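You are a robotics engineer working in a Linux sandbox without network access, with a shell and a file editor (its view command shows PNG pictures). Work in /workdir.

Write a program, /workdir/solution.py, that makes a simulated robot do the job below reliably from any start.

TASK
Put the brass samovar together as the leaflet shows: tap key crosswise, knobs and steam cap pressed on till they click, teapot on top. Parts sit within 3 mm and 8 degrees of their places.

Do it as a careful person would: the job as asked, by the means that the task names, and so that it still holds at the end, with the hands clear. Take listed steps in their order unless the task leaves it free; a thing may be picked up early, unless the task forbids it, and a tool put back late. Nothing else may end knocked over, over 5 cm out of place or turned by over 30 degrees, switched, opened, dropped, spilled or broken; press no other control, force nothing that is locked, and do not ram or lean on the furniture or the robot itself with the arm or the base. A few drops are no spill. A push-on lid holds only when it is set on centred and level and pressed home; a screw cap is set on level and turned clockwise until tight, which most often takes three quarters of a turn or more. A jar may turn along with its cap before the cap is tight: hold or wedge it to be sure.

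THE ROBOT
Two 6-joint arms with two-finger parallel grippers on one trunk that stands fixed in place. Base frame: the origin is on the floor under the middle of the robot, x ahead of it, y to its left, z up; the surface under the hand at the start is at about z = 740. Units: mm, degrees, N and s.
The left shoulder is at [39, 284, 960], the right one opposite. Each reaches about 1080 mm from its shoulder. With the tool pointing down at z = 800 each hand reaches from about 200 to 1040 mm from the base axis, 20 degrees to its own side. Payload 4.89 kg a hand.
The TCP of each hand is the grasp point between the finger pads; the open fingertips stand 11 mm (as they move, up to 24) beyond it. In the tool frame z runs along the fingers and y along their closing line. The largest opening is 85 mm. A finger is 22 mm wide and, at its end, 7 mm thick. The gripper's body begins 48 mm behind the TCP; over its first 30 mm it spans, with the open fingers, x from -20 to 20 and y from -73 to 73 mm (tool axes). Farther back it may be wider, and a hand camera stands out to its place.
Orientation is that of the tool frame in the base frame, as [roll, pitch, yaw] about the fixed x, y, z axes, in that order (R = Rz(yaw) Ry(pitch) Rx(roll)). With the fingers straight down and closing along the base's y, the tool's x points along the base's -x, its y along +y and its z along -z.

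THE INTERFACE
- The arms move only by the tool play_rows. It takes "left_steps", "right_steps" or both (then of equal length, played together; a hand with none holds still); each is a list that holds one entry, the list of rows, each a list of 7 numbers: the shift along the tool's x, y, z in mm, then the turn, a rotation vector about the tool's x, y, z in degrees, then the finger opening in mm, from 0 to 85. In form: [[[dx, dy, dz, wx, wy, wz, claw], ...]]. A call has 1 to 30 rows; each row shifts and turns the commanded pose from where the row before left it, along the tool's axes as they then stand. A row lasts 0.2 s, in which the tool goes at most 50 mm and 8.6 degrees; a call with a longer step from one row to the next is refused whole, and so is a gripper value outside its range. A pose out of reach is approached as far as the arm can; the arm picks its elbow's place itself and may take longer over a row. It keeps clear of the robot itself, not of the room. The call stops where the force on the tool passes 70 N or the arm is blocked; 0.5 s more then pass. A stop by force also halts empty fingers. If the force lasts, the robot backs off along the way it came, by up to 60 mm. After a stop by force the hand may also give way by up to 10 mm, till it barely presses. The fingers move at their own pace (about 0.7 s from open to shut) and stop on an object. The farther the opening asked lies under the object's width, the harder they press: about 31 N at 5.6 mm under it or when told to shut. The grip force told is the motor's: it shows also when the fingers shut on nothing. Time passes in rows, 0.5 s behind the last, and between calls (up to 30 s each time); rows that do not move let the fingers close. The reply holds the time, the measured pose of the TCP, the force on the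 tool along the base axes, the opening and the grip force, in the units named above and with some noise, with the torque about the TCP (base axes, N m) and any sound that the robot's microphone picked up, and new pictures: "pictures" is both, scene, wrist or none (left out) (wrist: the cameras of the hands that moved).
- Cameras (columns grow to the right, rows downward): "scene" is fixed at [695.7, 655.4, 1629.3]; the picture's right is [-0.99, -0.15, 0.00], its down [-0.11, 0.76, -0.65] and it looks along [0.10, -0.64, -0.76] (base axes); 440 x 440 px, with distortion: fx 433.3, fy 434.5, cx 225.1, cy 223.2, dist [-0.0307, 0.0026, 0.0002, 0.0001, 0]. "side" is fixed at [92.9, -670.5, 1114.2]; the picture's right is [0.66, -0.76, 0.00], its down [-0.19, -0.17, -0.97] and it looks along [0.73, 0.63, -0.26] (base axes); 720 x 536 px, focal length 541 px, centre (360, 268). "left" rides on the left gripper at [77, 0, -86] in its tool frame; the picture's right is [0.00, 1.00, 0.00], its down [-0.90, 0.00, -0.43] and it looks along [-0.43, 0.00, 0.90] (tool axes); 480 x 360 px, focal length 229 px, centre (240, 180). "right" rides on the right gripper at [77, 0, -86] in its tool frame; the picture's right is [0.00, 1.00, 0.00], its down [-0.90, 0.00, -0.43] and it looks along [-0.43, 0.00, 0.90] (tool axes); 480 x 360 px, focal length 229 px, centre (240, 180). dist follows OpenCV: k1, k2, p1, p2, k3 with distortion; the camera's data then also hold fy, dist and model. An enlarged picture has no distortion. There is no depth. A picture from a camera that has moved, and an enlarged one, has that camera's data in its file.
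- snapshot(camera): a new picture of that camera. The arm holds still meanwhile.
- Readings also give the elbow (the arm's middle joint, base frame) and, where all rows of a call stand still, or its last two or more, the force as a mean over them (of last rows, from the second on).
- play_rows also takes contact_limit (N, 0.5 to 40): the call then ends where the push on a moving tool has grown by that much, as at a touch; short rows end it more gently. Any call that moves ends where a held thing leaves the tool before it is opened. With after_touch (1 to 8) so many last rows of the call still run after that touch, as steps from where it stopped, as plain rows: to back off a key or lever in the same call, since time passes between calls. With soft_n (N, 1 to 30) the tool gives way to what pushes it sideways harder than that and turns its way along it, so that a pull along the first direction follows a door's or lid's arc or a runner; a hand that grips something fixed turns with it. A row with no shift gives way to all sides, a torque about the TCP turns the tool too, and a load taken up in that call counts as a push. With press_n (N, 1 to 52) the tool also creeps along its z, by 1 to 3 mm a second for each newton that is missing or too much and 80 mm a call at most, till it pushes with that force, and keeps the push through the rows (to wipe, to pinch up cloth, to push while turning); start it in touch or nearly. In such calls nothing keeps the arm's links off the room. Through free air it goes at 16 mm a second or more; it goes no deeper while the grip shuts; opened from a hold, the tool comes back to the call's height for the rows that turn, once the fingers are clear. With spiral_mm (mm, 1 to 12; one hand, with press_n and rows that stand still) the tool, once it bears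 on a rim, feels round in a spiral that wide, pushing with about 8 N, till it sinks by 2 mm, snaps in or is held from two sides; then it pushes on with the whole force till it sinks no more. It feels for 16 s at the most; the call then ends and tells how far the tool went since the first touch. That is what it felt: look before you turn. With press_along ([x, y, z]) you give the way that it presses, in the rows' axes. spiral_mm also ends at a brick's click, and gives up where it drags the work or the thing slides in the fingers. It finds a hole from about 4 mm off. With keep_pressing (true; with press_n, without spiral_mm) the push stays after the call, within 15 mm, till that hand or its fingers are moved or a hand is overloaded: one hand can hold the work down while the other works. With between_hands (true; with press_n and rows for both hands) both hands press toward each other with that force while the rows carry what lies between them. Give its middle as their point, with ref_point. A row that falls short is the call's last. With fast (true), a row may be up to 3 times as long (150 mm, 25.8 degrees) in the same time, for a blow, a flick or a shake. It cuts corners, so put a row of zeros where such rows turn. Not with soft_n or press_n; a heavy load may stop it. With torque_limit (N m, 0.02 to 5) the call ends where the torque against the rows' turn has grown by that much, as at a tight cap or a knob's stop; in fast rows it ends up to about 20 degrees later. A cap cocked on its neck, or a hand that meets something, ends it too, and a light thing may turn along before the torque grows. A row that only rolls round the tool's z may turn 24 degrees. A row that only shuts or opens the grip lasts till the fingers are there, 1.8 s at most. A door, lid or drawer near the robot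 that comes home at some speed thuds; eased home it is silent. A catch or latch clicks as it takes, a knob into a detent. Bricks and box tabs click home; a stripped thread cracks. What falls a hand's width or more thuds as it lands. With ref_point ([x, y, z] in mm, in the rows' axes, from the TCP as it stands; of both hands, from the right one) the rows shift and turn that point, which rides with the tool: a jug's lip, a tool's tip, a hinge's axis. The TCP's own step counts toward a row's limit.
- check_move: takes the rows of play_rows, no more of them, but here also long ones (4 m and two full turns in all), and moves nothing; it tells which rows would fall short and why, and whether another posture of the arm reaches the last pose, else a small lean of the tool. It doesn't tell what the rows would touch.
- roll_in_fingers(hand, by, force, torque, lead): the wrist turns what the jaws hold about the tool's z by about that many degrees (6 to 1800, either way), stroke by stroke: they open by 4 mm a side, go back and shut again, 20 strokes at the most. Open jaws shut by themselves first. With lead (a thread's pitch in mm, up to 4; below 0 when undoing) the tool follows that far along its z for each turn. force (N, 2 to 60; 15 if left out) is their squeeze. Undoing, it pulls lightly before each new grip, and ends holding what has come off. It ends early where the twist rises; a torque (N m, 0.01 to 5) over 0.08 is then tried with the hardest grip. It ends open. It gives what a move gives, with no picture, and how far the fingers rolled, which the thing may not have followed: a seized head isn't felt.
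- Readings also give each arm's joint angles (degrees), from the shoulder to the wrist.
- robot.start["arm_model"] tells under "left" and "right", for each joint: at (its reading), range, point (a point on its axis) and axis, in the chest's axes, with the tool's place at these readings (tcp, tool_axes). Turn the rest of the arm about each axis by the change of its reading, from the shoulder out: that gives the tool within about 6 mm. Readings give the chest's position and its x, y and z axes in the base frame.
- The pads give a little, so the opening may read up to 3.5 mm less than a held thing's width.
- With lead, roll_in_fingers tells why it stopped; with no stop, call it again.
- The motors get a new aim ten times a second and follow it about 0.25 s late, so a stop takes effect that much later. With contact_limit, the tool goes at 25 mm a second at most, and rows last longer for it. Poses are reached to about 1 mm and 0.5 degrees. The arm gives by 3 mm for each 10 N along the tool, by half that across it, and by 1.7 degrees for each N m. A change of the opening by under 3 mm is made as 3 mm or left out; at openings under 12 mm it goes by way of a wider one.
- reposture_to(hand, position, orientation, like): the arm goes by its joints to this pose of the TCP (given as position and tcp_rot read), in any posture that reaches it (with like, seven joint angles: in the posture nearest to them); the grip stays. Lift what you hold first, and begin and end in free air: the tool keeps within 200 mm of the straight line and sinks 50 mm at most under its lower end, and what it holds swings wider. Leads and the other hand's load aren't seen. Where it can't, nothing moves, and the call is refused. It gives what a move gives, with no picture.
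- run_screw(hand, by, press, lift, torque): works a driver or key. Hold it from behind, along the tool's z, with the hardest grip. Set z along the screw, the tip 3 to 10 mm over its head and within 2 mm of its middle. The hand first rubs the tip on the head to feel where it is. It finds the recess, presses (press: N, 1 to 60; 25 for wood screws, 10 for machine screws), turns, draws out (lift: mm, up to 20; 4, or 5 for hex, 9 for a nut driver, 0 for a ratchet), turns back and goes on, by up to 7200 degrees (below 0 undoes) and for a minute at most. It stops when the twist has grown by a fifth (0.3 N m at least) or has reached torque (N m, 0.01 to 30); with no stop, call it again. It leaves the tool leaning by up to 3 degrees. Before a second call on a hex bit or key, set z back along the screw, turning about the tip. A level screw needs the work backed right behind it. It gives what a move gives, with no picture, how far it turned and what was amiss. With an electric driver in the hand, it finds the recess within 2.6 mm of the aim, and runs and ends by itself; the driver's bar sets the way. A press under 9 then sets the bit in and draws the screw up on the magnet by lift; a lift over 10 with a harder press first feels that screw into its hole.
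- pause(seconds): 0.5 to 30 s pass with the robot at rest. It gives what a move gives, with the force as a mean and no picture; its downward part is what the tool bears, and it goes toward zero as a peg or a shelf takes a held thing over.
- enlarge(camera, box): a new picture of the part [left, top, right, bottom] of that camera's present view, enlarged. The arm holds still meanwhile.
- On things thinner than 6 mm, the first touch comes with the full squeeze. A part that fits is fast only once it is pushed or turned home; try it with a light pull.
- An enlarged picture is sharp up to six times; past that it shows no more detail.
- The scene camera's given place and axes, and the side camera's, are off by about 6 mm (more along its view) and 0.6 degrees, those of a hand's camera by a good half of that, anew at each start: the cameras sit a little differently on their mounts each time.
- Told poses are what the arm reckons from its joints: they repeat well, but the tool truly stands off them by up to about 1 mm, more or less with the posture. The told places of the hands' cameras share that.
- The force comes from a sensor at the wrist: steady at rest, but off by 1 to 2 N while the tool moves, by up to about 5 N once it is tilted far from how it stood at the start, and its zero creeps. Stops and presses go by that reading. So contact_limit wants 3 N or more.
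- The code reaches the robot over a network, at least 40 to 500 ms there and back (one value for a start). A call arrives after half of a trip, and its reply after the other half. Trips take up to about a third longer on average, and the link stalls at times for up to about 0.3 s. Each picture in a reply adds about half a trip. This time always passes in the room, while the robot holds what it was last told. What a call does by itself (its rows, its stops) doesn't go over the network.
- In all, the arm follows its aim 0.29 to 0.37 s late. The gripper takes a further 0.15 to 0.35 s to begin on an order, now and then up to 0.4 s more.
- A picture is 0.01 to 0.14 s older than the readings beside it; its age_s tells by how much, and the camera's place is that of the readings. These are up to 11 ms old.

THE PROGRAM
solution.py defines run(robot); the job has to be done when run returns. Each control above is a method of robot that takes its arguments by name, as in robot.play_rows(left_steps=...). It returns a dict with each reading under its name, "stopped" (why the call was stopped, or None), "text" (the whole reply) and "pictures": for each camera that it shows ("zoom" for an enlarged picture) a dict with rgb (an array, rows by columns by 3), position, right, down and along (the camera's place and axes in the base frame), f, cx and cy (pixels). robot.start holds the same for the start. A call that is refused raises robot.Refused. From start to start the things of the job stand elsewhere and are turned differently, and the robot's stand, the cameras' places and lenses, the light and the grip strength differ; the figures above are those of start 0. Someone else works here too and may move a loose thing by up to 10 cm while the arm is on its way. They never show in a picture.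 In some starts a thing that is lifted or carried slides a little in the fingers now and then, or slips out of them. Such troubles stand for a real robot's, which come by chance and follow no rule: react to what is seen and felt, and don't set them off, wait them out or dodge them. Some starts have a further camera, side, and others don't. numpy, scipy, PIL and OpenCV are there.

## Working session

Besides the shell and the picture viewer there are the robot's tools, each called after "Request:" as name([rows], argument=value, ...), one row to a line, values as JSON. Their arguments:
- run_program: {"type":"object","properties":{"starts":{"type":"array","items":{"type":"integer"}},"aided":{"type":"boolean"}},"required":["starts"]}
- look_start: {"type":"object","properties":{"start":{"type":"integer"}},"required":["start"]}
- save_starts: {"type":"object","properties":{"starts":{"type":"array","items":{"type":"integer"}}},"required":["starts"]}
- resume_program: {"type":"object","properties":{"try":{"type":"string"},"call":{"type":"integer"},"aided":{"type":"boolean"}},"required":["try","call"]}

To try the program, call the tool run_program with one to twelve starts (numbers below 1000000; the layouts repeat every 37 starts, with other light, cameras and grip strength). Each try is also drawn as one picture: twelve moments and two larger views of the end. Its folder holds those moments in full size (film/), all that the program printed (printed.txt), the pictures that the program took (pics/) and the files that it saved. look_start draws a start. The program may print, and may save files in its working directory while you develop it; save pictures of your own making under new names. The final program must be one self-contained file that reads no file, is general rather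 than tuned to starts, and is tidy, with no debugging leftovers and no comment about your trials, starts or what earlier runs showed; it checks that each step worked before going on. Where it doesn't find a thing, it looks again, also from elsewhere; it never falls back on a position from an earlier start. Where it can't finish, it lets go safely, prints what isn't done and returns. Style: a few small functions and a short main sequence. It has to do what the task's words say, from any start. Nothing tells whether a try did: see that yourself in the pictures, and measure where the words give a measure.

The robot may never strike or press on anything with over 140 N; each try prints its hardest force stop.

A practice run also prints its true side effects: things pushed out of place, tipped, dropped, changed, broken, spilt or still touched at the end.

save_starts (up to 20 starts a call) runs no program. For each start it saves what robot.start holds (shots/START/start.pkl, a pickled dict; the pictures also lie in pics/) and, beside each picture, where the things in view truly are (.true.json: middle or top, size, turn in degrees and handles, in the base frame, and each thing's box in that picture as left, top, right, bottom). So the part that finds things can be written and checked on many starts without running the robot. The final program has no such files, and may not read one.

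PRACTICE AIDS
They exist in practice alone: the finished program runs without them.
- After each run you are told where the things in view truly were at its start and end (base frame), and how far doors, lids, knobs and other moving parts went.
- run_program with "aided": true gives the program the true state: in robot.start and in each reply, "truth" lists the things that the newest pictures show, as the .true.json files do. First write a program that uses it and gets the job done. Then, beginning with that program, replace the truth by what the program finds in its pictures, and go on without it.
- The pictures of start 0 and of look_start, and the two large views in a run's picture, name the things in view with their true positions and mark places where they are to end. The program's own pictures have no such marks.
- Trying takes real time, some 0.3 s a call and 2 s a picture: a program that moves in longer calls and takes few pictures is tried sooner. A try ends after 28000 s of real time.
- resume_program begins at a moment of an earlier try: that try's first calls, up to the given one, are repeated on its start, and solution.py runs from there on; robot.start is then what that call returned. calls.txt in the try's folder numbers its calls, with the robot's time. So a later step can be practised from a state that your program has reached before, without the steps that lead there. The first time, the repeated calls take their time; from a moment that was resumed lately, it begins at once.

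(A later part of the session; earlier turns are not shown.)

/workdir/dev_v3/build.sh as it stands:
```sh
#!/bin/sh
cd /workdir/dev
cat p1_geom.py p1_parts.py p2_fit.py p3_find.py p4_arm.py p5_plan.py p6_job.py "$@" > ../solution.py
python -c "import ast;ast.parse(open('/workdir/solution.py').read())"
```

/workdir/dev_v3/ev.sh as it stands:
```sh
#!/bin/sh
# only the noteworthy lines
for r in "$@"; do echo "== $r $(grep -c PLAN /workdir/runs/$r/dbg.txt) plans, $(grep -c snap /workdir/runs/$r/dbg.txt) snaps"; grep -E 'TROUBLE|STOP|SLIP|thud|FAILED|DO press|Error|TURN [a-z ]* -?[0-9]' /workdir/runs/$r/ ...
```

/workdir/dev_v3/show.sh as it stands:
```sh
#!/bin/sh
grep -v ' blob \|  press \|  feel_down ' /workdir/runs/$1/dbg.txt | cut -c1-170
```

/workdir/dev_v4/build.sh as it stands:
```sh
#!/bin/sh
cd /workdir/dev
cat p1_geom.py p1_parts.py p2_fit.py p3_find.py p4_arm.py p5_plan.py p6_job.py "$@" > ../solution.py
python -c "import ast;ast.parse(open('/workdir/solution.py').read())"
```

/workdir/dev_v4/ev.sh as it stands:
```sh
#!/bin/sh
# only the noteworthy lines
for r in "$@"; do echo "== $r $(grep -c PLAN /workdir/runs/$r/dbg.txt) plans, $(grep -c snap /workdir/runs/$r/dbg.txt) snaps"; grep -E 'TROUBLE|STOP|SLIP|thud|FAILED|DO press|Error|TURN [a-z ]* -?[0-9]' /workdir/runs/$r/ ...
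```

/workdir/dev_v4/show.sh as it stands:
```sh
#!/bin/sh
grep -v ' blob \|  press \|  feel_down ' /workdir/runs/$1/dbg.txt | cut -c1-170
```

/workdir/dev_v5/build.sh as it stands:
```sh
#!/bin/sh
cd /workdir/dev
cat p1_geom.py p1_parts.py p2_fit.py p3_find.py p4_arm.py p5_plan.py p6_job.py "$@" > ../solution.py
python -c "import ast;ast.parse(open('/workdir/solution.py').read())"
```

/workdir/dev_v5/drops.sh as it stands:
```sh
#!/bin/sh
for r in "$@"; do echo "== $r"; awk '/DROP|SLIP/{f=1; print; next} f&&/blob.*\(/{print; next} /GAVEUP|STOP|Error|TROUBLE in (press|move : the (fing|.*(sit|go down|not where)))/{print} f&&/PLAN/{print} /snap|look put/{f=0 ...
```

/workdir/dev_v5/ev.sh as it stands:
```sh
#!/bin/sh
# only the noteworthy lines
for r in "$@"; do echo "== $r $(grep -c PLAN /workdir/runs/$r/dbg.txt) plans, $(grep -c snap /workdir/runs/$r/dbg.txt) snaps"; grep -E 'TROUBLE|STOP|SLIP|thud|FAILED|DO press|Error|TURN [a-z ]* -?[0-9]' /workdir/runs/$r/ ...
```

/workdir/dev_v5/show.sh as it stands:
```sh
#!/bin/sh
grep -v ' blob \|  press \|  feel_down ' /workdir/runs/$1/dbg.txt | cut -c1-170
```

```bash
cd /workdir/dev; grep -E 'PLAN|DO |TROUBLE|snap' ../runs/038_start223/dbg.txt | sed 's/; the commanded.*//; s/array(//; s/ q6 *[-0-9]*//g; s/  */ /g' | cut -c1-130; grep -h "look put   tap key" ../runs/03[45]_*/dbg.txt | sed 's/.*\] \[\(.*\)\] at.*/\1/' | awk '{printf "%s ", $3}'; echo; ./build.sh dbg.py; grep -c resume ../solution.py
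```

```text
 690 #14 TROUBLE in move : the steam cap lies under something
 690 #14 DO free
 690 #14 PLAN crown right w 74 ('rest', [ 860. , -299.9, 740. ]), 1) az179 tilt0 sp54 -> az0 tilt0 sp49 0.6s
 727 #27 PLAN steam cap right w 16.9 ('rest', [ 719.8, -287. , 748.4]), 0) az-43 tilt1 sp60 -> az180 tilt0 sp56 11.1s
 766 #39 PLAN steam cap right w 16.9 ('rest', [ 720. , -299.8, 740. ]), 1) az90 tilt60 sp21 -> az110 tilt30 sp48 9.8s
 810 #52 PLAN steam cap right w 16.9 SEAT az100 tilt20 sp56 -> az20 tilt20 sp36 0.2s
 850 #72 press z 946.3 to go [ -0.8 -1.1 -18.2] F [ 1.9 -0.6 27.2] gap 16.7 ['heard: snap']
 855 #75 PLAN crown right w 74 SEAT az20 tilt20 sp55 -> az20 tilt20 sp47 0.3s
 888 #89 PLAN teapot right w 47.6 SEAT az-61 tilt20 sp57 -> az30 tilt20 sp41 0.2s
 909 #96 DO put_back
 914 #99 TROUBLE in move : the part slipped out of the right hand
 918 #103 PLAN teapot right w 47.6 SEAT az-35 tilt20 sp61 -> az40 tilt20 sp40 0.2s
 942 #110 DO put_back
 947 #113 TROUBLE in move : the part slipped out of the right hand
 951 #117 PLAN teapot right w 47.6 SEAT az126 tilt30 sp33 -> az-40 tilt30 sp28 0.2s
 1003 #131 PLAN teapot lid right w 16 SEAT az50 tilt20 sp25 -> az21 tilt20 sp40 0.2s
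-0.2 -0.1 -0.1 -0.2 -0.2 -0.1 -0.2 -6.5 -0.1 0.1 0.1 0. -0.1 -0.1 -0.5 -0.2 -0.3 0.3 0.1 -0.3 1.8 0.1 
0
```

Request:
run_program(starts=[225,226,227,228,229,230,231,232,233,234])

```text
start 225: the program ran to its end; ended at 727 s after 262 calls; force stops 0; side effects: none; picture: runs/039_start225/film.png
truly, at the start (base frame, mm): fire grate middle [830.0, 561.0, 755.0], turned 18.0 degrees; samovar urn middle [888.0, 298.0, 824.0], turned 89.0 degrees; tap key middle [707.0, 107.0, 768.0], turned 161.0 degrees; samovar lid middle [832.0, -48.0, 753.0], turned 94.0 degrees; samovar crown middle [731.0, -270.0, 756.0], turned 104.0 degrees; small teapot middle [897.0, -348.0, 773.0], turned 77.0 degrees; small teapot lid middle [680.0, 40.0, 755.0], turned 21.0 degrees; lid knob middle [716.0, -97.0, 751.0], turned 19.0 degrees; lid knob middle [647.0, -78.0, 751.0], turned -132.0 degrees; steam cap middle [816.0, -147.0, 748.0], turned -67.0 degrees; key block middle [655.0, 330.0, 753.0], turned -90.0 degrees; samovar stand middle [820.0, 100.0, 767.0], turned -90.0 degrees
truly, at the end (base frame, mm): fire grate middle [820.0, 100.0, 785.0], turned 31.0 degrees; samovar urn middle [792.0, 100.0, 865.0], turned -90.0 degrees; tap key middle [731.0, 101.0, 848.0], turned -90.0 degrees; samovar lid middle [821.0, 100.0, 918.0], turned -90.0 degrees; samovar crown middle [821.0, 100.0, 951.0], turned 134.0 degrees; small teapot middle [821.0, 101.0, 986.0], turned -90.0 degrees; small teapot lid middle [821.0, 100.0, 1027.0], turned 10.0 degrees; lid knob middle [821.0, 52.0, 931.0], turned -110.0 degrees; lid knob middle [822.0, 148.0, 931.0], turned 139.0 degrees; steam cap middle [869.0, 100.0, 928.0], turned -68.0 degrees; key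 block middle [655.0, 330.0, 753.0], turned -90.0 degrees

start 226: the program ran to its end; ended at 697 s after 246 calls; force stops 0; side effects: none; picture: runs/039_start226/film.png
truly, at the start (base frame, mm): fire grate middle [935.0, 6.0, 755.0], turned 55.0 degrees; samovar urn middle [841.0, 343.0, 824.0], turned 179.0 degrees; tap key middle [759.0, 503.0, 768.0], turned 37.0 degrees; samovar lid middle [878.0, -141.0, 753.0], turned 16.0 degrees; samovar crown middle [649.0, -271.0, 756.0], turned -140.0 degrees; small teapot middle [834.0, -311.0, 773.0], turned 87.0 degrees; small teapot lid middle [635.0, 482.0, 755.0], turned 133.0 degrees; lid knob middle [625.0, 131.0, 751.0], turned -97.0 degrees; lid knob middle [778.0, -20.0, 751.0], turned -127.0 degrees; steam cap middle [616.0, -38.0, 748.0], turned -176.0 degrees; key block middle [655.0, 330.0, 753.0], turned -90.0 degrees
truly, at the end (base frame, mm): fire grate middle [820.0, 100.0, 785.0], turned 31.0 degrees; samovar urn middle [792.0, 99.0, 865.0], turned -90.0 degrees; tap key middle [730.0, 98.0, 848.0], turned -90.0 degrees; samovar lid middle [822.0, 99.0, 918.0], turned -90.0 degrees; samovar crown middle [821.0, 98.0, 951.0], turned -110.0 degrees; small teapot middle [822.0, 98.0, 986.0], turned -89.0 degrees; small teapot lid middle [821.0, 98.0, 1027.0], turned -27.0 degrees; lid knob middle [821.0, 147.0, 931.0], turned 121.0 degrees; lid knob middle [822.0, 51.0, 931.0], turned -115.0 degrees; steam cap middle [870.0, 100.0, 928.0], turned 163.0 degrees; key block middle [655.0, 330.0, 753.0], turned -90.0 degrees

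start 227: the program ran to its end; ended at 801 s after 286 calls; force stops 0; side effects: none; picture: runs/039_start227/film.png
truly, at the start (base frame, mm): fire grate middle [734.0, 396.0, 755.0], turned 36.0 degrees; samovar urn middle [917.0, 248.0, 824.0], turned -78.0 degrees; tap key middle [745.0, -21.0, 768.0], turned 56.0 degrees; samovar lid middle [922.0, -354.0, 753.0], turned -161.0 degrees; samovar crown middle [814.0, -170.0, 756.0], turned 172.0 degrees; small teapot middle [748.0, -442.0, 773.0], turned 153.0 degrees; small teapot lid middle [735.0, 260.0, 755.0], turned -166.0 degrees; lid knob middle [697.0, -238.0, 751.0], turned -132.0 degrees; lid knob middle [661.0, -90.0, 751.0], turned 171.0 degrees; steam cap middle [959.0, -152.0, 748.0], turned 100.0 degrees; key block middle [705.0, 180.0, 753.0], turned -90.0 degrees; samovar stand middle [870.0, -50.0, 767.0], turned -90.0 degrees
truly, at the end (base frame, mm): fire grate middle [872.0, -51.0, 785.0], turned -104.0 degrees; samovar urn middle [843.0, -51.0, 865.0], turned -90.0 degrees; tap key middle [781.0, -50.0, 848.0], turned 90.0 degrees; samovar lid middle [871.0, -50.0, 918.0], turned -90.0 degrees; samovar crown middle [871.0, -51.0, 951.0], turned 171.0 degrees; small teapot middle [871.0, -50.0, 986.0], turned -90.0 degrees; small teapot lid middle [870.0, -51.0, 1027.0], turned 164.0 degrees; lid knob middle [871.0, -98.0, 931.0], turned -130.0 degrees; lid knob middle [871.0, -2.0, 931.0], turned 128.0 degrees; steam cap middle [919.0, -50.0, 928.0], turned 160.0 degrees

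start 228: the program ran to its end; ended at 800 s after 320 calls; force stops 0; side effects: none; picture: runs/039_start228/film.png
truly, at the start (base frame, mm): fire grate middle [959.0, 85.0, 755.0], turned -93.0 degrees; samovar urn middle [937.0, 312.0, 824.0], turned -137.0 degrees; tap key middle [657.0, 342.0, 768.0], turned 29.0 degrees; samovar lid middle [767.0, -161.0, 753.0], turned 87.0 degrees; samovar crown middle [673.0, -299.0, 756.0], turned 45.0 degrees; small teapot middle [819.0, -412.0, 773.0], turned 64.0 degrees; small teapot lid middle [722.0, 120.0, 755.0], turned -28.0 degrees; lid knob middle [639.0, -149.0, 751.0], turned 162.0 degrees; lid knob middle [848.0, 110.0, 751.0], turned -104.0 degrees; steam cap middle [713.0, -32.0, 748.0], turned -32.0 degrees; key block middle [655.0, 230.0, 753.0], turned -90.0 degrees; samovar stand middle [820.0, 0.0, 767.0], turned -90.0 degrees
truly, at the end (base frame, mm): fire grate middle [820.0, 0.0, 785.0], turned -103.0 degrees; samovar urn middle [792.0, 0.0, 865.0], turned -90.0 degrees; tap key middle [731.0, 0.0, 848.0], turned -90.0 degrees; samovar lid middle [821.0, -1.0, 918.0], turned -89.0 degrees; samovar crown middle [821.0, 0.0, 951.0], turned -175.0 degrees; small teapot middle [821.0, 0.0, 986.0], turned -90.0 degrees; small teapot lid middle [821.0, 0.0, 1027.0], turned 167.0 degrees; lid knob middle [822.0, -49.0, 931.0], turned -124.0 degrees; lid knob middle [820.0, 47.0, 931.0], turned 105.0 degrees; steam cap middle [869.0, -1.0, 928.0], turned -101.0 degrees

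start 229: the program ran to its end; ended at 776 s after 278 calls; force stops 0; side effects: none; picture: runs/039_start229/film.png
truly, at the start (base frame, mm): fire grate middle [676.0, -41.0, 755.0], turned 172.0 degrees; samovar urn middle [919.0, 334.0, 824.0], turned -34.0 degrees; tap key middle [991.0, 22.0, 768.0], turned 176.0 degrees; samovar lid middle [861.0, -203.0, 753.0], turned -81.0 degrees; samovar crown middle [711.0, -260.0, 756.0], turned -82.0 degrees; small teapot middle [857.0, -352.0, 773.0], turned 21.0 degrees; small teapot lid middle [705.0, 56.0, 755.0], turned -68.0 degrees; lid knob middle [622.0, -158.0, 751.0], turned -24.0 degrees; lid knob middle [705.0, -365.0, 751.0], turned -117.0 degrees; steam cap middle [646.0, 145.0, 748.0], turned 42.0 degrees; key block middle [655.0, 230.0, 753.0], turned -90.0 degrees; samovar stand middle [820.0, 0.0, 767.0], turned -90.0 degrees
truly, at the end (base frame, mm): fire grate middle [821.0, 0.0, 785.0], turned 153.0 degrees; samovar urn middle [792.0, 0.0, 865.0], turned -90.0 degrees; tap key middle [731.0, 1.0, 848.0], turned -91.0 degrees; samovar lid middle [821.0, 0.0, 918.0], turned -90.0 degrees; samovar crown middle [820.0, 0.0, 951.0], turned -98.0 degrees; small teapot middle [822.0, 0.0, 986.0], turned -90.0 degrees; small teapot lid middle [820.0, 0.0, 1027.0], turned -28.0 degrees; lid knob middle [821.0, 48.0, 931.0], turned 113.0 degrees; lid knob middle [821.0, -48.0, 931.0], turned -126.0 degrees; steam cap middle [869.0, 0.0, 928.0], turned -88.0 degrees

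start 230: the program ran to its end; ended at 689 s after 292 calls; force stops 0; side effects: none; picture: runs/039_start230/film.png
truly, at the start (base frame, mm): fire grate middle [690.0, -8.0, 755.0], turned 108.0 degrees; samovar urn middle [900.0, 363.0, 824.0], turned 128.0 degrees; tap key middle [843.0, 179.0, 768.0], turned -124.0 degrees; samovar lid middle [832.0, -113.0, 753.0], turned -139.0 degrees; samovar crown middle [669.0, -230.0, 756.0], turned -89.0 degrees; small teapot middle [857.0, -404.0, 773.0], turned 63.0 degrees; small teapot lid middle [673.0, 446.0, 755.0], turned 36.0 degrees; lid knob middle [654.0, -136.0, 751.0], turned 42.0 degrees; lid knob middle [728.0, -317.0, 751.0], turned 17.0 degrees; steam cap middle [705.0, -86.0, 748.0], turned 49.0 degrees; key block middle [655.0, 280.0, 753.0], turned -90.0 degrees
truly, at the end (base frame, mm): fire grate middle [820.0, 50.0, 785.0], turned 108.0 degrees; samovar urn middle [793.0, 50.0, 865.0], turned -90.0 degrees; tap key middle [732.0, 50.0, 848.0], turned 90.0 degrees; samovar lid middle [822.0, 49.0, 918.0], turned -92.0 degrees; samovar crown middle [821.0, 50.0, 951.0], turned -69.0 degrees; small teapot middle [820.0, 49.0, 986.0], turned -91.0 degrees; small teapot lid middle [820.0, 49.0, 1027.0], turned -116.0 degrees; lid knob middle [824.0, 97.0, 931.0], turned 139.0 degrees; lid knob middle [820.0, 1.0, 931.0], turned -111.0 degrees; steam cap middle [870.0, 47.0, 928.0], turned 142.0 degrees; key block middle [655.0, 280.0, 753.0], turned -90.0 degrees

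start 231: the program ran to its end; ended at 580 s after 252 calls; force stops 0; side effects: none; picture: runs/039_start231/film.png
truly, at the start (base frame, mm): fire grate middle [597.0, -155.0, 755.0], turned 136.0 degrees; samovar urn middle [842.0, 352.0, 824.0], turned 124.0 degrees; tap key middle [948.0, 41.0, 768.0], turned 145.0 degrees; samovar lid middle [891.0, -162.0, 753.0], turned 121.0 degrees; samovar crown middle [687.0, -372.0, 756.0], turned 132.0 degrees; small teapot middle [854.0, -479.0, 773.0], turned -152.0 degrees; small teapot lid middle [697.0, 136.0, 755.0], turned -65.0 degrees; lid knob middle [897.0, -301.0, 751.0], turned -106.0 degrees; lid knob middle [757.0, -170.0, 751.0], turned 45.0 degrees; steam cap middle [679.0, -93.0, 748.0], turned -43.0 degrees; key block middle [655.0, 230.0, 753.0], turned -90.0 degrees; samovar stand middle [820.0, 0.0, 767.0], turned -90.0 degrees
truly, at the end (base frame, mm): fire grate middle [819.0, -1.0, 785.0], turned 136.0 degrees; samovar urn middle [791.0, -2.0, 865.0], turned -90.0 degrees; tap key middle [730.0, -2.0, 848.0], turned 90.0 degrees; samovar lid middle [820.0, -2.0, 918.0], turned -90.0 degrees; samovar crown middle [820.0, -2.0, 951.0], turned -77.0 degrees; small teapot middle [821.0, -1.0, 986.0], turned -91.0 degrees; small teapot lid middle [820.0, -1.0, 1027.0], turned 24.0 degrees; lid knob middle [821.0, -50.0, 931.0], turned -140.0 degrees; lid knob middle [820.0, 46.0, 931.0], turned 140.0 degrees; steam cap middle [868.0, -1.0, 928.0], turned 138.0 degrees

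start 232: the program ran to its end; ended at 632 s after 243 calls; force stops 0; side effects: none; picture: runs/039_start232/film.png
truly, at the start (base frame, mm): fire grate middle [664.0, 61.0, 755.0], turned 35.0 degrees; samovar urn middle [861.0, 295.0, 824.0], turned 73.0 degrees; tap key middle [940.0, -23.0, 768.0], turned 85.0 degrees; samovar lid middle [852.0, -210.0, 753.0], turned -119.0 degrees; samovar crown middle [660.0, -397.0, 756.0], turned -166.0 degrees; small teapot middle [847.0, -407.0, 773.0], turned -150.0 degrees; small teapot lid middle [736.0, 462.0, 755.0], turned 11.0 degrees; lid knob middle [676.0, -224.0, 751.0], turned 105.0 degrees; lid knob middle [694.0, -47.0, 751.0], turned 112.0 degrees; steam cap middle [688.0, -288.0, 748.0], turned 112.0 degrees; key block middle [655.0, 230.0, 753.0], turned -90.0 degrees; leaflet middle [1089.0, -353.0, 873.0], turned -84.0 degrees
truly, at the end (base frame, mm): fire grate middle [821.0, 0.0, 785.0], turned -115.0 degrees; samovar urn middle [793.0, 0.0, 865.0], turned -90.0 degrees; tap key middle [731.0, 0.0, 848.0], turned 91.0 degrees; samovar lid middle [822.0, -1.0, 918.0], turned -89.0 degrees; samovar crown middle [822.0, 1.0, 951.0], turned -5.0 degrees; small teapot middle [823.0, 1.0, 986.0], turned -90.0 degrees; small teapot lid middle [822.0, 1.0, 1027.0], turned -139.0 degrees; lid knob middle [822.0, -49.0, 931.0], turned -130.0 degrees; lid knob middle [821.0, 47.0, 931.0], turned 104.0 degrees; steam cap middle [870.0, 0.0, 928.0], turned -148.0 degrees

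start 233: the program ran to its end; ended at 643 s after 249 calls; force stops 0; side effects: none; picture: runs/039_start233/film.png
truly, at the start (base frame, mm): fire grate middle [969.0, 58.0, 755.0], turned 116.0 degrees; samovar urn middle [976.0, 382.0, 824.0], turned -156.0 degrees; tap key middle [626.0, 141.0, 768.0], turned -158.0 degrees; samovar lid middle [852.0, -111.0, 753.0], turned 89.0 degrees; samovar crown middle [686.0, -212.0, 756.0], turned -78.0 degrees; small teapot middle [871.0, -311.0, 773.0], turned 101.0 degrees; small teapot lid middle [709.0, 358.0, 755.0], turned -154.0 degrees; lid knob middle [890.0, 152.0, 751.0], turned -2.0 degrees; lid knob middle [619.0, 21.0, 751.0], turned 82.0 degrees; steam cap middle [682.0, -422.0, 748.0], turned -159.0 degrees; key block middle [655.0, 280.0, 753.0], turned -90.0 degrees; samovar stand middle [820.0, 50.0, 767.0], turned -90.0 degrees
truly, at the end (base frame, mm): fire grate middle [819.0, 50.0, 785.0], turned 106.0 degrees; samovar urn middle [792.0, 50.0, 865.0], turned -90.0 degrees; tap key middle [731.0, 50.0, 848.0], turned -90.0 degrees; samovar lid middle [820.0, 52.0, 918.0], turned -90.0 degrees; samovar crown middle [821.0, 50.0, 951.0], turned -57.0 degrees; small teapot middle [821.0, 51.0, 986.0], turned -89.0 degrees; small teapot lid middle [821.0, 49.0, 1027.0], turned 67.0 degrees; lid knob middle [820.0, 100.0, 931.0], turned 105.0 degrees; lid knob middle [821.0, 4.0, 931.0], turned -130.0 degrees; steam cap middle [868.0, 52.0, 928.0], turned -157.0 degrees; key block middle [655.0, 280.0, 753.0], turned -90.0 degrees

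start 234: the program ran to its end; ended at 588 s after 237 calls; force stops 0; side effects: none; picture: runs/039_start234/film.png
truly, at the start (base frame, mm): fire grate middle [736.0, 79.0, 755.0], turned 178.0 degrees; samovar urn middle [936.0, 269.0, 824.0], turned -159.0 degrees; tap key middle [846.0, 96.0, 768.0], turned -77.0 degrees; samovar lid middle [966.0, -172.0, 753.0], turned -144.0 degrees; samovar crown middle [811.0, -316.0, 756.0], turned 120.0 degrees; small teapot middle [982.0, -397.0, 773.0], turned -23.0 degrees; small teapot lid middle [749.0, 386.0, 755.0], turned 30.0 degrees; lid knob middle [666.0, -276.0, 751.0], turned 149.0 degrees; lid knob middle [810.0, -214.0, 751.0], turned -67.0 degrees; steam cap middle [814.0, -126.0, 748.0], turned -127.0 degrees; key block middle [705.0, 230.0, 753.0], turned -90.0 degrees
truly, at the end (base frame, mm): fire grate middle [870.0, 0.0, 785.0], turned 178.0 degrees; samovar urn middle [842.0, 0.0, 865.0], turned -90.0 degrees; tap key middle [780.0, 0.0, 848.0], turned -90.0 degrees; samovar lid middle [871.0, -1.0, 918.0], turned -90.0 degrees; samovar crown middle [871.0, 1.0, 951.0], turned 110.0 degrees; small teapot middle [872.0, 1.0, 986.0], turned -90.0 degrees; small teapot lid middle [871.0, 1.0, 1027.0], turned 99.0 degrees; lid knob middle [871.0, -49.0, 931.0], turned -132.0 degrees; lid knob middle [871.0, 47.0, 931.0], turned 120.0 degrees; steam cap middle [919.0, -1.0, 928.0], turned 171.0 degrees
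```

```bash
cd /workdir/dev && cp -r /workdir/dev /workdir/dev_v6; ./ev.sh $(cd ../runs; ls -d 039_*) | grep -v 'TURN\|look table\|TROUBLE in move : the part slipped' | cut -c1-110; grep -l leant ../runs/039_*/*.txt; grep -h "look put   tap key" ../runs/035_start223/dbg.txt; ./show.sh 035_start223 | sed -n '/PLAN tap key.*SEAT/,/PLAN lid/p' | cut -c1-160
```

```text
== 039_start225 16 plans, 3 snaps
   78 #43 TROUBLE in move : the fingers missed the grate
  411 #158 TROUBLE in move : the steam cap has moved
  476 #174 TROUBLE in move : the steam cap is not where it should be
== 039_start226 13 plans, 3 snaps
   87 #42     SLIP at [932.1   7.8 796.2]  in row 4 (left hand): the hel []
== 039_start227 19 plans, 3 snaps
  398 #158 TROUBLE in move : the steam cap is not where it should be
  596 #225     SLIP at [ 869.5  -87.3 1074.2]  in row 26 (right hand): the h ['heard: thud']
  602 #229   look put   teapot sup 0.11 0.15 0.17 d [-1.5  0.5 -0.4] [-0.2  0.5 -0.5] at [870.  -50.6 952. ] F
  602 #229 TROUBLE in put_back : the teapot is not where it should be
  602 #229 TROUBLE in move : the teapot is not where it should be
  672 #247 TROUBLE in move : the teapot has moved
  682 #249 TROUBLE in move : the teapot has moved
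  693 #251 TROUBLE in move : the teapot has moved
== 039_start228 16 plans, 3 snaps
  663 #257     SLIP at [ 771.2  133.9 1020.2]  in row 13 (left hand): the he ['heard: thud']
== 039_start229 15 plans, 3 snaps
  420 #155 TROUBLE in move : the fingers missed the steam cap
  568 #205 DO press_home
  626 #226     SLIP at [ 742.9 -164.7  909.5]  in row 15 (right hand): the h []
== 039_start230 14 plans, 3 snaps
  580 #250 TROUBLE in move : the teapot is not where it should be
== 039_start231 12 plans, 3 snaps
  431 #192 DO press_home
== 039_start232 13 plans, 3 snaps
== 039_start233 12 plans, 3 snaps
  469 #187 DO press_home
== 039_start234 13 plans, 3 snaps
  303 #134   look put   tap key sup 0.65 0.67 0.67 d [ 0.9 -0.5 -1.1] [-0.2 -0.4  1.8] at [781.7 -50.6 819.8] 
  252 #117 PLAN tap key right w 35 SEAT az-1 tilt41 q6 -146 sp27 -> az0 tilt60 q6 13 sp52 0.3s
  268 #121   look table tap key sup 0.60 0.60 0.60 0.60 0.22 0.20 0.22 0.23 0.13 0.17 0.15 0.18 0.21 0.15 0.25 d [-0.9 -0.6 -1.3] [-0.9  0.9 -1.2] at [747.5 215
  277 #123     lower z 766.0 to go [-0.3  0.4 -0.3] F [ 1.6 -0.5 -0.1] gap 49.3  
  291 #128   look hand  tap key sup 0.68 0.70 0.71 d [-0.4 -0.3  0.3] [-3.3 -0.2 -2.1] at [781.1 -51.  859.7] 
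  291 #129   look seat  urn sup 0.73 0.73 0.73 d [ 0.5  0.4 -0.4] [ 0.   0.  -0.1] at [871.1 -50.  780.6] 
  299 #131     lower z 859.1 to go [-0.6  0.9 -8. ] F [ 3.1 -0.7  1.1] gap 35.3 touch 
  303 #134   look put   tap key sup 0.65 0.67 0.67 d [ 0.9 -0.5 -1.1] [-0.2 -0.4  1.8] at [781.7 -50.6 819.8] 
  303 #134 PLAN lid right w 56.8 SEAT az35 tilt10 q6 -31 sp51 -> az40 tilt10 q6 -25 sp34 3.0s
```

```bash
cd /workdir/dev && cat build.sh && ./build.sh && wc /workdir/solution.py && grep -n "dbg\|DBG\|open(\|pickle\|imwrite\|truth" /workdir/solution.py; python3 -m pyflakes /workdir/solution.py 2>/dev/null; cat /workdir/solution.py | head -400
```

```text
#!/bin/sh
cd /workdir/dev
cat p1_geom.py p1_parts.py p2_fit.py p3_find.py p4_arm.py p5_plan.py p6_job.py "$@" > ../solution.py
python -c "import ast;ast.parse(open('/workdir/solution.py').read())"
 1497  9405 74635 /workdir/solution.py
"""Assemble the brass samovar in the leaflet's order, with two arms and their hand cameras.

Units are mm, degrees and N. A pose is a 4 x 4 matrix in the base frame. A part's own frame has
its origin in the middle of its foot and z along its axis; the urn's tap points along its -y.
"""
import itertools
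from collections import namedtuple
from contextlib import suppress
from functools import cache, cached_property
from heapq import nlargest
from operator import itemgetter

import cv2
import numpy as np
from scipy.ndimage import gaussian_filter1d, maximum_filter1d
from scipy.spatial import ConvexHull, cKDTree
from scipy.spatial.distance import cdist
from scipy.spatial.transform import Rotation, Slerp

TABLE = 740.0
X, Y, Z = np.eye(3)
inv = np.linalg.inv
norm = np.linalg.norm
SCORE = itemgetter(0)


class Trouble(Exception):
    """A step did not work out."""


class NoWay(Trouble):
    """No hand can make the move."""


class OutOfSight(Trouble):
    """Too little of a part shows in the picture."""


# ---------------------------------------------------------------- poses

def shift(x=0.0, y=0.0, z=0.0):
    pose = np.eye(4)
    pose[:3, 3] = x, y, z
    return pose


def turn(vector):
    pose = np.eye(4)
    pose[:3, :3] = cv2.Rodrigues(np.radians(np.asarray(vector, float)))[0]
    return pose


def turn_of(pose):
    return Rotation.from_matrix(pose[:3, :3]).as_rotvec(degrees=True)


def nudge(step):
    """The pose made of three shifts and a rotation vector."""
    return shift(*step[:3]) @ turn(step[3:])


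def apply(pose, points):
    return np.asarray(points) @ pose[:3, :3].T + pose[:3, 3]


def angle_between(a, b):
    return np.degrees(np.arctan2(norm(np.cross(a, b)), np.dot(a, b)))


def swing(a, b):
    """The shortest rotation vector that takes direction a to direction b."""
    axis = np.cross(a, b)
    return angle_between(a, b) * (axis / norm(axis) if norm(axis) > 1e-9 else X)


# ---------------------------------------------------------------- solids

def ring(radius, height, angles):
    return np.stack(np.broadcast_arrays(radius * np.cos(angles), radius * np.sin(angles), height), -1)


class Lathe:
    """A solid of revolution, given as r, z, r, z, ... anticlockwise round its section."""

    def __init__(self, *profile, frame=np.eye(4), creased=True):
        self.frame, self.creased = frame, creased
        self.corners = np.reshape(profile, (-1, 2)).astype(float)
        self.sides = np.diff(self.corners, axis=0)
        self.normals = self.sides[:, ::-1] * (1, -1) / norm(self.sides, axis=1)[:, None]

    def skin(self, spacing):
        points = []
        for corner, side in zip(self.corners, self.sides):
            for share in np.linspace(0, 1, int(norm(side) / spacing) + 1, endpoint=False):
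                r, z = corner + share * side
                points.append(ring(r, z, np.linspace(0, 2 * np.pi, int(6.3 * r / spacing) + 4, endpoint=False)))
        return np.vstack(points)

    def edges(self, eye, spacing):
        """Points, tangents and outward directions along the creases and contours seen from eye."""
        found = [np.zeros((0, 3, 3))]
        for (r, z), before, after in zip(self.corners[1:], self.normals, np.roll(self.normals, -1, 0)):
            if r > 0 and self.creased:
                angles = np.linspace(0, 2 * np.pi, int(6.3 * r / spacing) + 8, endpoint=False)
                points = ring(r, z, angles)
                facing = [np.sum(ring(*normal, angles) * (eye - points), 1) > 0 for normal in (before, after)]
                sharp = before @ after < 0.8
                keep = facing[0] | facing[1] if sharp else facing[0] ^ facing[1]
                found.append(np.stack([points, ring(1, 0, angles + np.pi / 2), ring(*before + after, angles)], 1)[keep])
        for (r, z), side, normal in zip(self.corners, self.sides, self.normals):
            cosine = (r - normal[1] * (eye[2] - z) / normal[0]) / (norm(eye[:2]) + 1e-9) if normal[0] > 0 else 2
            if abs(cosine) < 1:
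                count = int(norm(side) / spacing) + 1
                along = (r, z) + (np.arange(count)[:, None] + 0.5) / count * side
                for angle in np.arctan2(eye[1], eye[0]) + np.arccos(cosine) * np.array([-1, 1]):
                    angles = np.full(count, angle)
                    found.append(np.stack([ring(*along.T, angles), ring(*side, angles), ring(*normal, angles)], 1))
        return np.vstack(found)

    def hides(self, points, eye):
        """Which of the lines from the points to eye pass through the solid."""
        ray = eye - points
        rise = np.where(np.abs(ray[:, 2:]) < 1e-3, 1e-3, ray[:, 2:])
        first, slope = (self.corners[:-1, 1] - points[:, 2:]) / rise, self.sides[:, 1] / rise
        flat = np.sum(ray[:, :2] ** 2, 1)[:, None]
        mixed = np.sum(ray[:, :2] * points[:, :2], 1)[:, None]
        own = np.sum(points[:, :2] ** 2, 1)[:, None]
        r, dr = self.corners[:-1, 0], self.sides[:, 0]
        a = flat * slope ** 2 - dr ** 2 + 1e-12
        b = (flat * first + mixed) * slope - r * dr
        square = b * b - a * (own + (2 * mixed + flat * first) * first - r * r)
        root, hit = np.sqrt(np.abs(square)), False
        for share in (-b - root) / a, (-b + root) / a:
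            hit = hit | (square > 0) & (np.abs(share - 0.5) < 0.5) & (np.abs(first + share * slope - 0.5) < 0.5)
        return hit.any(1)


class Block:
    """A box between two corners."""

    def __init__(self, low, high, frame=np.eye(4)):
        self.frame = frame @ shift(*np.add(low, high) / 2)
        self.half = np.abs(np.subtract(high, low)) / 2

    def skin(self, spacing):
        grid = np.meshgrid(*[np.linspace(-h, h, int(2 * h / spacing) + 2) for h in self.half])
        points = np.stack(grid, -1).reshape(-1, 3)
        return points[self.distance(points) > -1e-6]

    def edges(self, eye, spacing):
        found = []
        for axis, signs in itertools.product(range(3), itertools.product((-1, 1), repeat=2)):
            out, tangent = np.insert(signs, axis, 0), np.eye(3)[axis]
            along = np.arange(1 - self.half[axis], self.half[axis] - 1, spacing)
            found += [[out * self.half + a * tangent, tangent, out] for a in along]
        return np.array(found)

    def hides(self, points, eye):
        ray = eye - points + 1e-9
        middle, half = -points / ray, self.half / np.abs(ray)
        return np.maximum((middle - half).max(1), 0) < np.minimum((middle + half).min(1), 1)

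    def distance(self, points):
        over = np.abs(points) - self.half
        return norm(np.maximum(over, 0), axis=1) + np.minimum(over.max(1), 0)


def rods(radius, *joints):
    """Round bars from joint to joint."""
    return [Lathe(0, 0, radius, 0, radius, norm(b - a), 0, norm(b - a), frame=shift(*a) @ turn(swing(Z, b - a)),
                  creased=len(joints) == 2) for a, b in itertools.pairwise(np.array(joints, float))]


def skin(solids, spacing):
    """Points on the surfaces of the solids."""
    return np.vstack([apply(solid.frame, solid.skin(spacing)) for solid in solids])


def hidden(bodies, points, eye):
    """Which points are hidden from eye by the bodies, each a pair of solids and their pose."""
    result = np.zeros(len(points), bool)
    for solids, pose in bodies:
        for solid in solids:
            local = inv(pose @ solid.frame)
            result[~result] = solid.hides(apply(local, points[~result]), apply(local, eye))
    return result


def outline(solids, pose, eye, spacing, others):
    """Points and tangents, in the base frame, of the edges of the solids that eye can see."""
    edges = []
    for solid in solids:
        frame = pose @ solid.frame
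        edges.append(solid.edges(apply(inv(frame), eye), spacing) @ frame[:3, :3].T)
        edges[-1][:, 0] += frame[:3, 3]
    points, tangents, out = np.vstack(edges).transpose(1, 0, 2)
    lifted = points + 0.2 * out / norm(out, axis=1)[:, None]
    seen = ~hidden([(solids, pose), *others], lifted, eye)
    return points[seen], tangents[seen]


def finger_tip(gap):
    """How far the fingertips stand beyond the TCP at this opening."""
    return np.sqrt(57.15 ** 2 - (gap / 2 - 5.5) ** 2) - 32.6


def bar(a, b, width, thickness):
    """A link of the gripper between two points (y, z)."""
    a, b = np.array([0, *a]), np.array([0, *b])
    return Block((-width, -thickness, -thickness), (width, thickness, norm(b - a) + thickness),
                 shift(*a) @ turn(swing(Z, b - a)))


def gripper(gap):
    """The hand as boxes in the tool's frame; the fingers come first and the camera last."""
    tip, y = finger_tip(gap), gap / 2
    knuckle = 57 + 0.13 * gap, tip - 85 - 0.1 * gap
    sides = [[Block((-11, s * y, tip - 37.5), (11, s * (y + 7), tip)),
              Block((-7.5, s * y, tip - 45), (7.5, s * (y + 13.5), tip - 6.5)),
              bar((s * (y + 7.5), tip - 44), (s * 13, -76), 19.5, 6),
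              bar((s * (y + 25), tip - 50), (s * knuckle[0], knuckle[1]), 13.5, 6.5)] for s in (-1, 1)]
    return [*itertools.chain(*zip(*sides)), Block((-20, -22, -100), (20, 22, -48)),
            Block((-22, -68, -100), (22, 68, -65)), Block((-48, -40, -200), (40, 40, -98)),
            Block((-57, -22, -124), (-30, 22, -79)), Block((38, -18, -124), (97, 18, -80))]


def pad_faces(gap):
    """The faces of the finger pads that a hand's own camera sees."""
    tip, y = finger_tip(gap), gap / 2
    return [face for s in (-1, 1) for face in (Block((-11, s * y, tip - 37.7), (11, s * y, tip - 0.4)),
                                               Block((11, s * (y + 1.5), tip - 37.7), (11, s * (y + 6.65), tip - 3.7)))]


# ---------------------------------------------------------------- the samovar's parts

ROUND = 36
ANY_TURN, ANY_LEAN = range(0, 360, 10), range(-150, 151, 10)
SOME_TURNS, SOME_LEANS = ANY_TURN[::3], range(-160, 161, 20)

# The fingers close, `width` apart, on the stretch of the frame's z axis from `low` to `high`.
# The tool may be turned about that axis, and lean away from it.
Hold = namedtuple("Hold", "low high width turns leans frame", defaults=((0,), range(-60, 61, 10), np.eye(4)))


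class Part:
    """A thing on the table.

    It looks the same in `mates` turns about its axis. It stands upright or `lies` at one of some
    attitudes, each a tilt of its axis and a roll about it; `falls` are those it takes only by mishap.
    Its place is `seat` in the frame of `base`, and it sinks by `entry` on its way there."""

    def __init__(self, name, solids, mates=1, lies=(), falls=(), holds=(), base=None, seat=None, entry=0, clicks=False):
        self.name, self.solids, self.mates, self.lies, self.falls = name, solids, mates, lies, falls
        self.holds, self.base, self.seat, self.entry, self.clicks = holds, base, seat, entry, clicks
        self.coarse = skin(solids, 7)
        self.box = Block(self.coarse.min(0), self.coarse.max(0))
        self.skin = skin(solids, min(self.box.half.max() / 15, 2.5))
        self.pose, self.mounted, self.misses = None, False, []

    def resting(self, tilt, roll, step):
        """Its poses at rest on the table, turned step by step, with its middle over the origin."""
        pose = turn(tilt * X) @ turn(roll * Z) @ inv(self.box.frame)
        pose = shift(z=TABLE - apply(pose, self.skin)[:, 2].min()) @ pose
        return [turn((yaw - 90) * Z) @ pose for yaw in range(0, 360 if tilt % 180 else 360 // self.mates, step)]

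    def rivals(self, pose):
        """Poses that a part which lies on the table like this could be mistaken in."""
        tilt = angle_between(pose[:3, 2], Z)
        alike = [way for way in (*self.lies, *self.falls) if abs(way[0] - tilt) < 20 < tilt and self.on_table(pose)]
        return [shift(*self.middle(pose)[:2]) @ other for way in alike for other in self.resting(*way, 30)]

    def leeway(self, pose):
        """For the part at rest: a frame, and how far the pose may be off along and about its axes."""
        frame = shift(*self.middle(pose)) @ turn(np.degrees(np.arctan2(-pose[0, 2], pose[1, 2])) * Z)
        lying = abs(pose[2, 2]) < 0.95
        return np.array([2.5, 2.5, 0.7, 0.9 * lying, 0.9 * lying, 3] if self.on_table(pose) else [1.0] * 6), frame

    @property
    def place(self):
        return self.base.pose @ self.seat

    @property
    def top(self):
        return apply(self.pose, 2 * self.box.half[2] * Z)

    def on_table(self, pose):
        return apply(pose, self.coarse)[:, 2].min() < TABLE + 10

    def middle(self, pose):
        return (pose @ self.box.frame)[:3, 3]


def urn_solids():
    """The body with its flue, the tap with its pipe and spout, and the two handles."""
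    body = Lathe(19, 0, 29, 0, 29, 10, 37, 11, 39, 19, 52.3, 28.3, 61.4, 45, 65, 63, 65.6, 82, 61.7, 110, 59.4, 120,
                 64, 129, 64, 130, 58, 130, 58, 60, 52, 42, 38, 28, 22.4, 24, 22.4, 167, 21, 168, 19.2, 168, 19, 0)
    tap = Lathe(0, 28, 5, 28.5, 9.6, 32.5, 9.6, 59.3, 6.2, 59.3, 5.4, 58, 5.4, 40, 0, 40, frame=shift(0, -90.3))
    solids = [body, tap, *rods(4.5, (0, -63, 47), (0, -81, 47))]
    for s in 1, -1:
        solids += rods(7, (s * 88.2, -26, 111), (s * 88.2, 26, 111))
        for y in -20, 20:
            solids += rods(2.8, (s * 61, y, 99), (s * 78, y, 99), (s * 86.5, y, 107))
    return solids + rods(4.2, (0, -99, 46.5), (0, -113, 45), (0, -117, 39), (0, -119, 26))


def key_solids():
    """The plug and the three rings of the bow."""
    rings = [Lathe(3.8, 0, 5, -2.1, 7.2, -2.1, 8.5, 0, 7.2, 2.1, 5, 2.1, 3.8, 0, frame=shift(x, 0, z) @ turn(90 * X))
             for x, z in ((-9, 35.8), (9, 35.8), (0, 46.9))]
    return [Lathe(0, 0, 3.6, 0, 4.9, 2.5, 4.9, 20.8, 8.5, 20.8, 8.5, 23.8, 2.4, 25.5, 2.2, 38, 0, 38), *rings]


def lid_solids():
    """The disc with its collar, two pins for the knobs and one for the steam cap."""
    pins = [Lathe(0, 10, r, 10, r, 18.5, r - 0.9, 20.2, 0, 20.2, frame=shift(x, y))
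            for x, y, r in ((-48, 0, 2.8), (48, 0, 2.8), (0, 48, 4.2))]
    disc = Lathe(53, 0, 55, 0, 56, 1, 56, 5, 64, 5, 64, 10, 28.4, 10, 28.4, 27.3, 23.8, 27.3, 23.8, 6, 53, 6, 53, 0)
    return [disc, *pins]


def teapot_solids():
    """The body, the spout and the handle."""
    return [Lathe(0, 0, 21, 0, 22, 4, 29.2, 13.8, 36.9, 24, 39.3, 32, 37.1, 47.2, 30, 55.7, 23.1, 59.8, 24, 66,
                  19.9, 66, 19.9, 22, 17, 14, 10, 9, 0, 8),
            *rods(4.7, (35.6, 0, 27), (48.8, 0, 34), (52.7, 0, 46.7), (54.5, 0, 54), (62, 0, 60.8)),
            *rods(3.6, (-35, 0, 50), (-50, 0, 54), (-57, 0, 52), (-60.4, 0, 43), (-56, 0, 36), (-37, 0, 25.5))]


def endwise(length):
    """The hold on both ends of a part's axis."""
    return Hold(0, 0, length, (0, 180), [0], shift(z=length / 2) @ turn(90 * X))


def samovar():
    """The stand and the key block, which stay where they are, then the parts in the leaflet's order."""
    stand = Part("stand", [Lathe(0, 0, 55.5, 0, 58, 3, 58, 11, 28.5, 20, 28, 23, 36, 30, 36, 55, 32, 55, 31.3, 54,
                                 31.3, 30, 0, 30)], ROUND)
    block = Part("key block", [Block((-30, -25, 0), (30, 25, 26))], 2)
    grate = Part("grate", [Lathe(0, 0, 29, 0, 29, 3.5, 6, 3.5, 6, 28.5, 5, 30, 0, 30)], ROUND,
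                 falls=[(132, 0), (55, 0)], holds=[Hold(12, 28, 12), Hold(2, 2, 58, leans=ANY_LEAN)],
                 base=stand, seat=shift(z=30), entry=25)
    urn = Part("urn", urn_solids(),
               falls=[(tilt, s * roll) for tilt, roll in ((88, 153), (61, 78), (62, 120), (116, 30)) for s in (-1, 1)],
               holds=[Hold(140, 166, 44.8, ANY_TURN)], base=stand, seat=shift(z=41), entry=19)
    key = Part("tap key", key_solids(), 2, [(101, 0)], [(69, 90)],
               holds=[Hold(35.8, 35.8, 35, [90], ANY_LEAN), Hold(33, 47, 4.3), Hold(10, 10, 9.8, [90], ANY_LEAN)],
               base=urn, seat=shift(0, -90.3, 40.3), entry=19)
    lid = Part("lid", lid_solids(), holds=[Hold(14, 27, 56.8, ANY_TURN)], base=urn, seat=shift(z=123.8), entry=38)
    knob = [Lathe(0, 10, 3, 10, 3, 1, 4.3, 0, 7.4, 0, 7.4, 11, 10.9, 16, 10.9, 26, 5.8, 31, 0, 31)]
    knobs = [Part(name, knob, ROUND, [(90, 0)], [(78, 0), (135, 0), (180, 0)],
                  holds=[Hold(16, 26, 21.8, leans=ANY_LEAN), endwise(31), Hold(1, 9, 14.8, leans=ANY_LEAN)],
                  base=lid, seat=shift(x, 0, 10.4), entry=10, clicks=True)
             for name, x in (("left knob", -48), ("right knob", 48))]
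    cap = Part("steam cap", [Lathe(0, 10, 4.7, 10, 4.7, 1, 5.9, 0, 8.45, 0, 8.45, 18, 4, 22, 1.8, 26, 0, 26)],
               ROUND, [(90, 0)], [(130, 0)], holds=[Hold(6, 18, 16.9, leans=ANY_LEAN), endwise(26)],
               base=lid, seat=shift(0, 48, 10.4), entry=10, clicks=True)
    crown = Part("crown", [Lathe(25, 0, 27.8, 0, 27.8, 18.8, 37.1, 32.2, 37.1, 32.8, 34.5, 32.8, 25.1, 17.8, 15.9, 17.8,
                                 15.9, 16, 23.6, 16, 23.6, 1.2, 25, 0)], ROUND, falls=[(74, 0), (180, 0)],
                 holds=[Hold(32, 32, 74, leans=ANY_LEAN), Hold(3, 17, 55.6, leans=ANY_LEAN)],
                 base=urn, seat=shift(z=153.7), entry=16)
    tumbles = [(tilt, 90 + s * roll) for tilt, roll in ((57, 50), (57, 130), (99, 57), (99, 117), (124, 60), (124, 111))
               for s in (-1, 1)]
    teapot = Part("teapot", teapot_solids(), falls=[(180, 0), (60, 90), (60, -90), *tumbles],
                  holds=[Hold(65, 65, 47.6, ANY_TURN, range(-30, 31, 10)), Hold(33, 33, 78.6, SOME_TURNS, SOME_LEANS)],
                  base=crown, seat=shift(z=17.8) @ turn(180 * Z), entry=15)
    teapot_lid = Part("teapot lid", [Lathe(0, 0, 17, 0, 18.7, 1.6, 18.7, 6.5, 25, 6.5, 25, 8.8, 7.7, 16.5, 8, 26.8,
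                                           4, 31, 0, 31)], ROUND, falls=[(134, 0)],
                      holds=[Hold(18, 27, 16), Hold(7.6, 7.6, 50, leans=ANY_LEAN)],
                      base=teapot, seat=shift(z=59.5), entry=7)
    return [stand, block, grate, urn, key, lid, *knobs, cap, crown, teapot, teapot_lid]


# ---------------------------------------------------------------- fitting edges in pictures

OPPONENT = np.array([[0.33, 0.33, 0.33], [1.2, -1.2, 0], [0.5, 0.5, -1]], np.float32)


class View:
    """A picture of a hand's camera."""

    def __init__(self, picture, tool, mount, gap):
        self.rgb, self.f = picture["rgb"], picture["f"]
        self.centre = np.array([picture["cx"], picture["cy"]]) - 0.5
        self.tool, self.camera = tool, tool @ mount
        self.hand = gripper(gap)[:-1], tool
        self.smooth = cv2.GaussianBlur(self.rgb.astype(np.float32) @ OPPONENT.T, (0, 0), 1.0)

    @property
    def eye(self):
        return self.camera[:3, 3]

    def project(self, points):
        local = apply(inv(self.camera), points)
        return self.centre + self.f * local[..., :2] / np.maximum(local[..., 2:], 1)

    def at_height(self, pixels, z):
        """Where the rays of these pixels meet the level z."""
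        rays = np.insert((pixels - self.centre) / self.f, 2, 1, axis=-1) @ self.camera[:3, :3].T
        return self.eye + rays * (z - self.eye[2]) / np.minimum(rays[..., 2:], -0.05)
```

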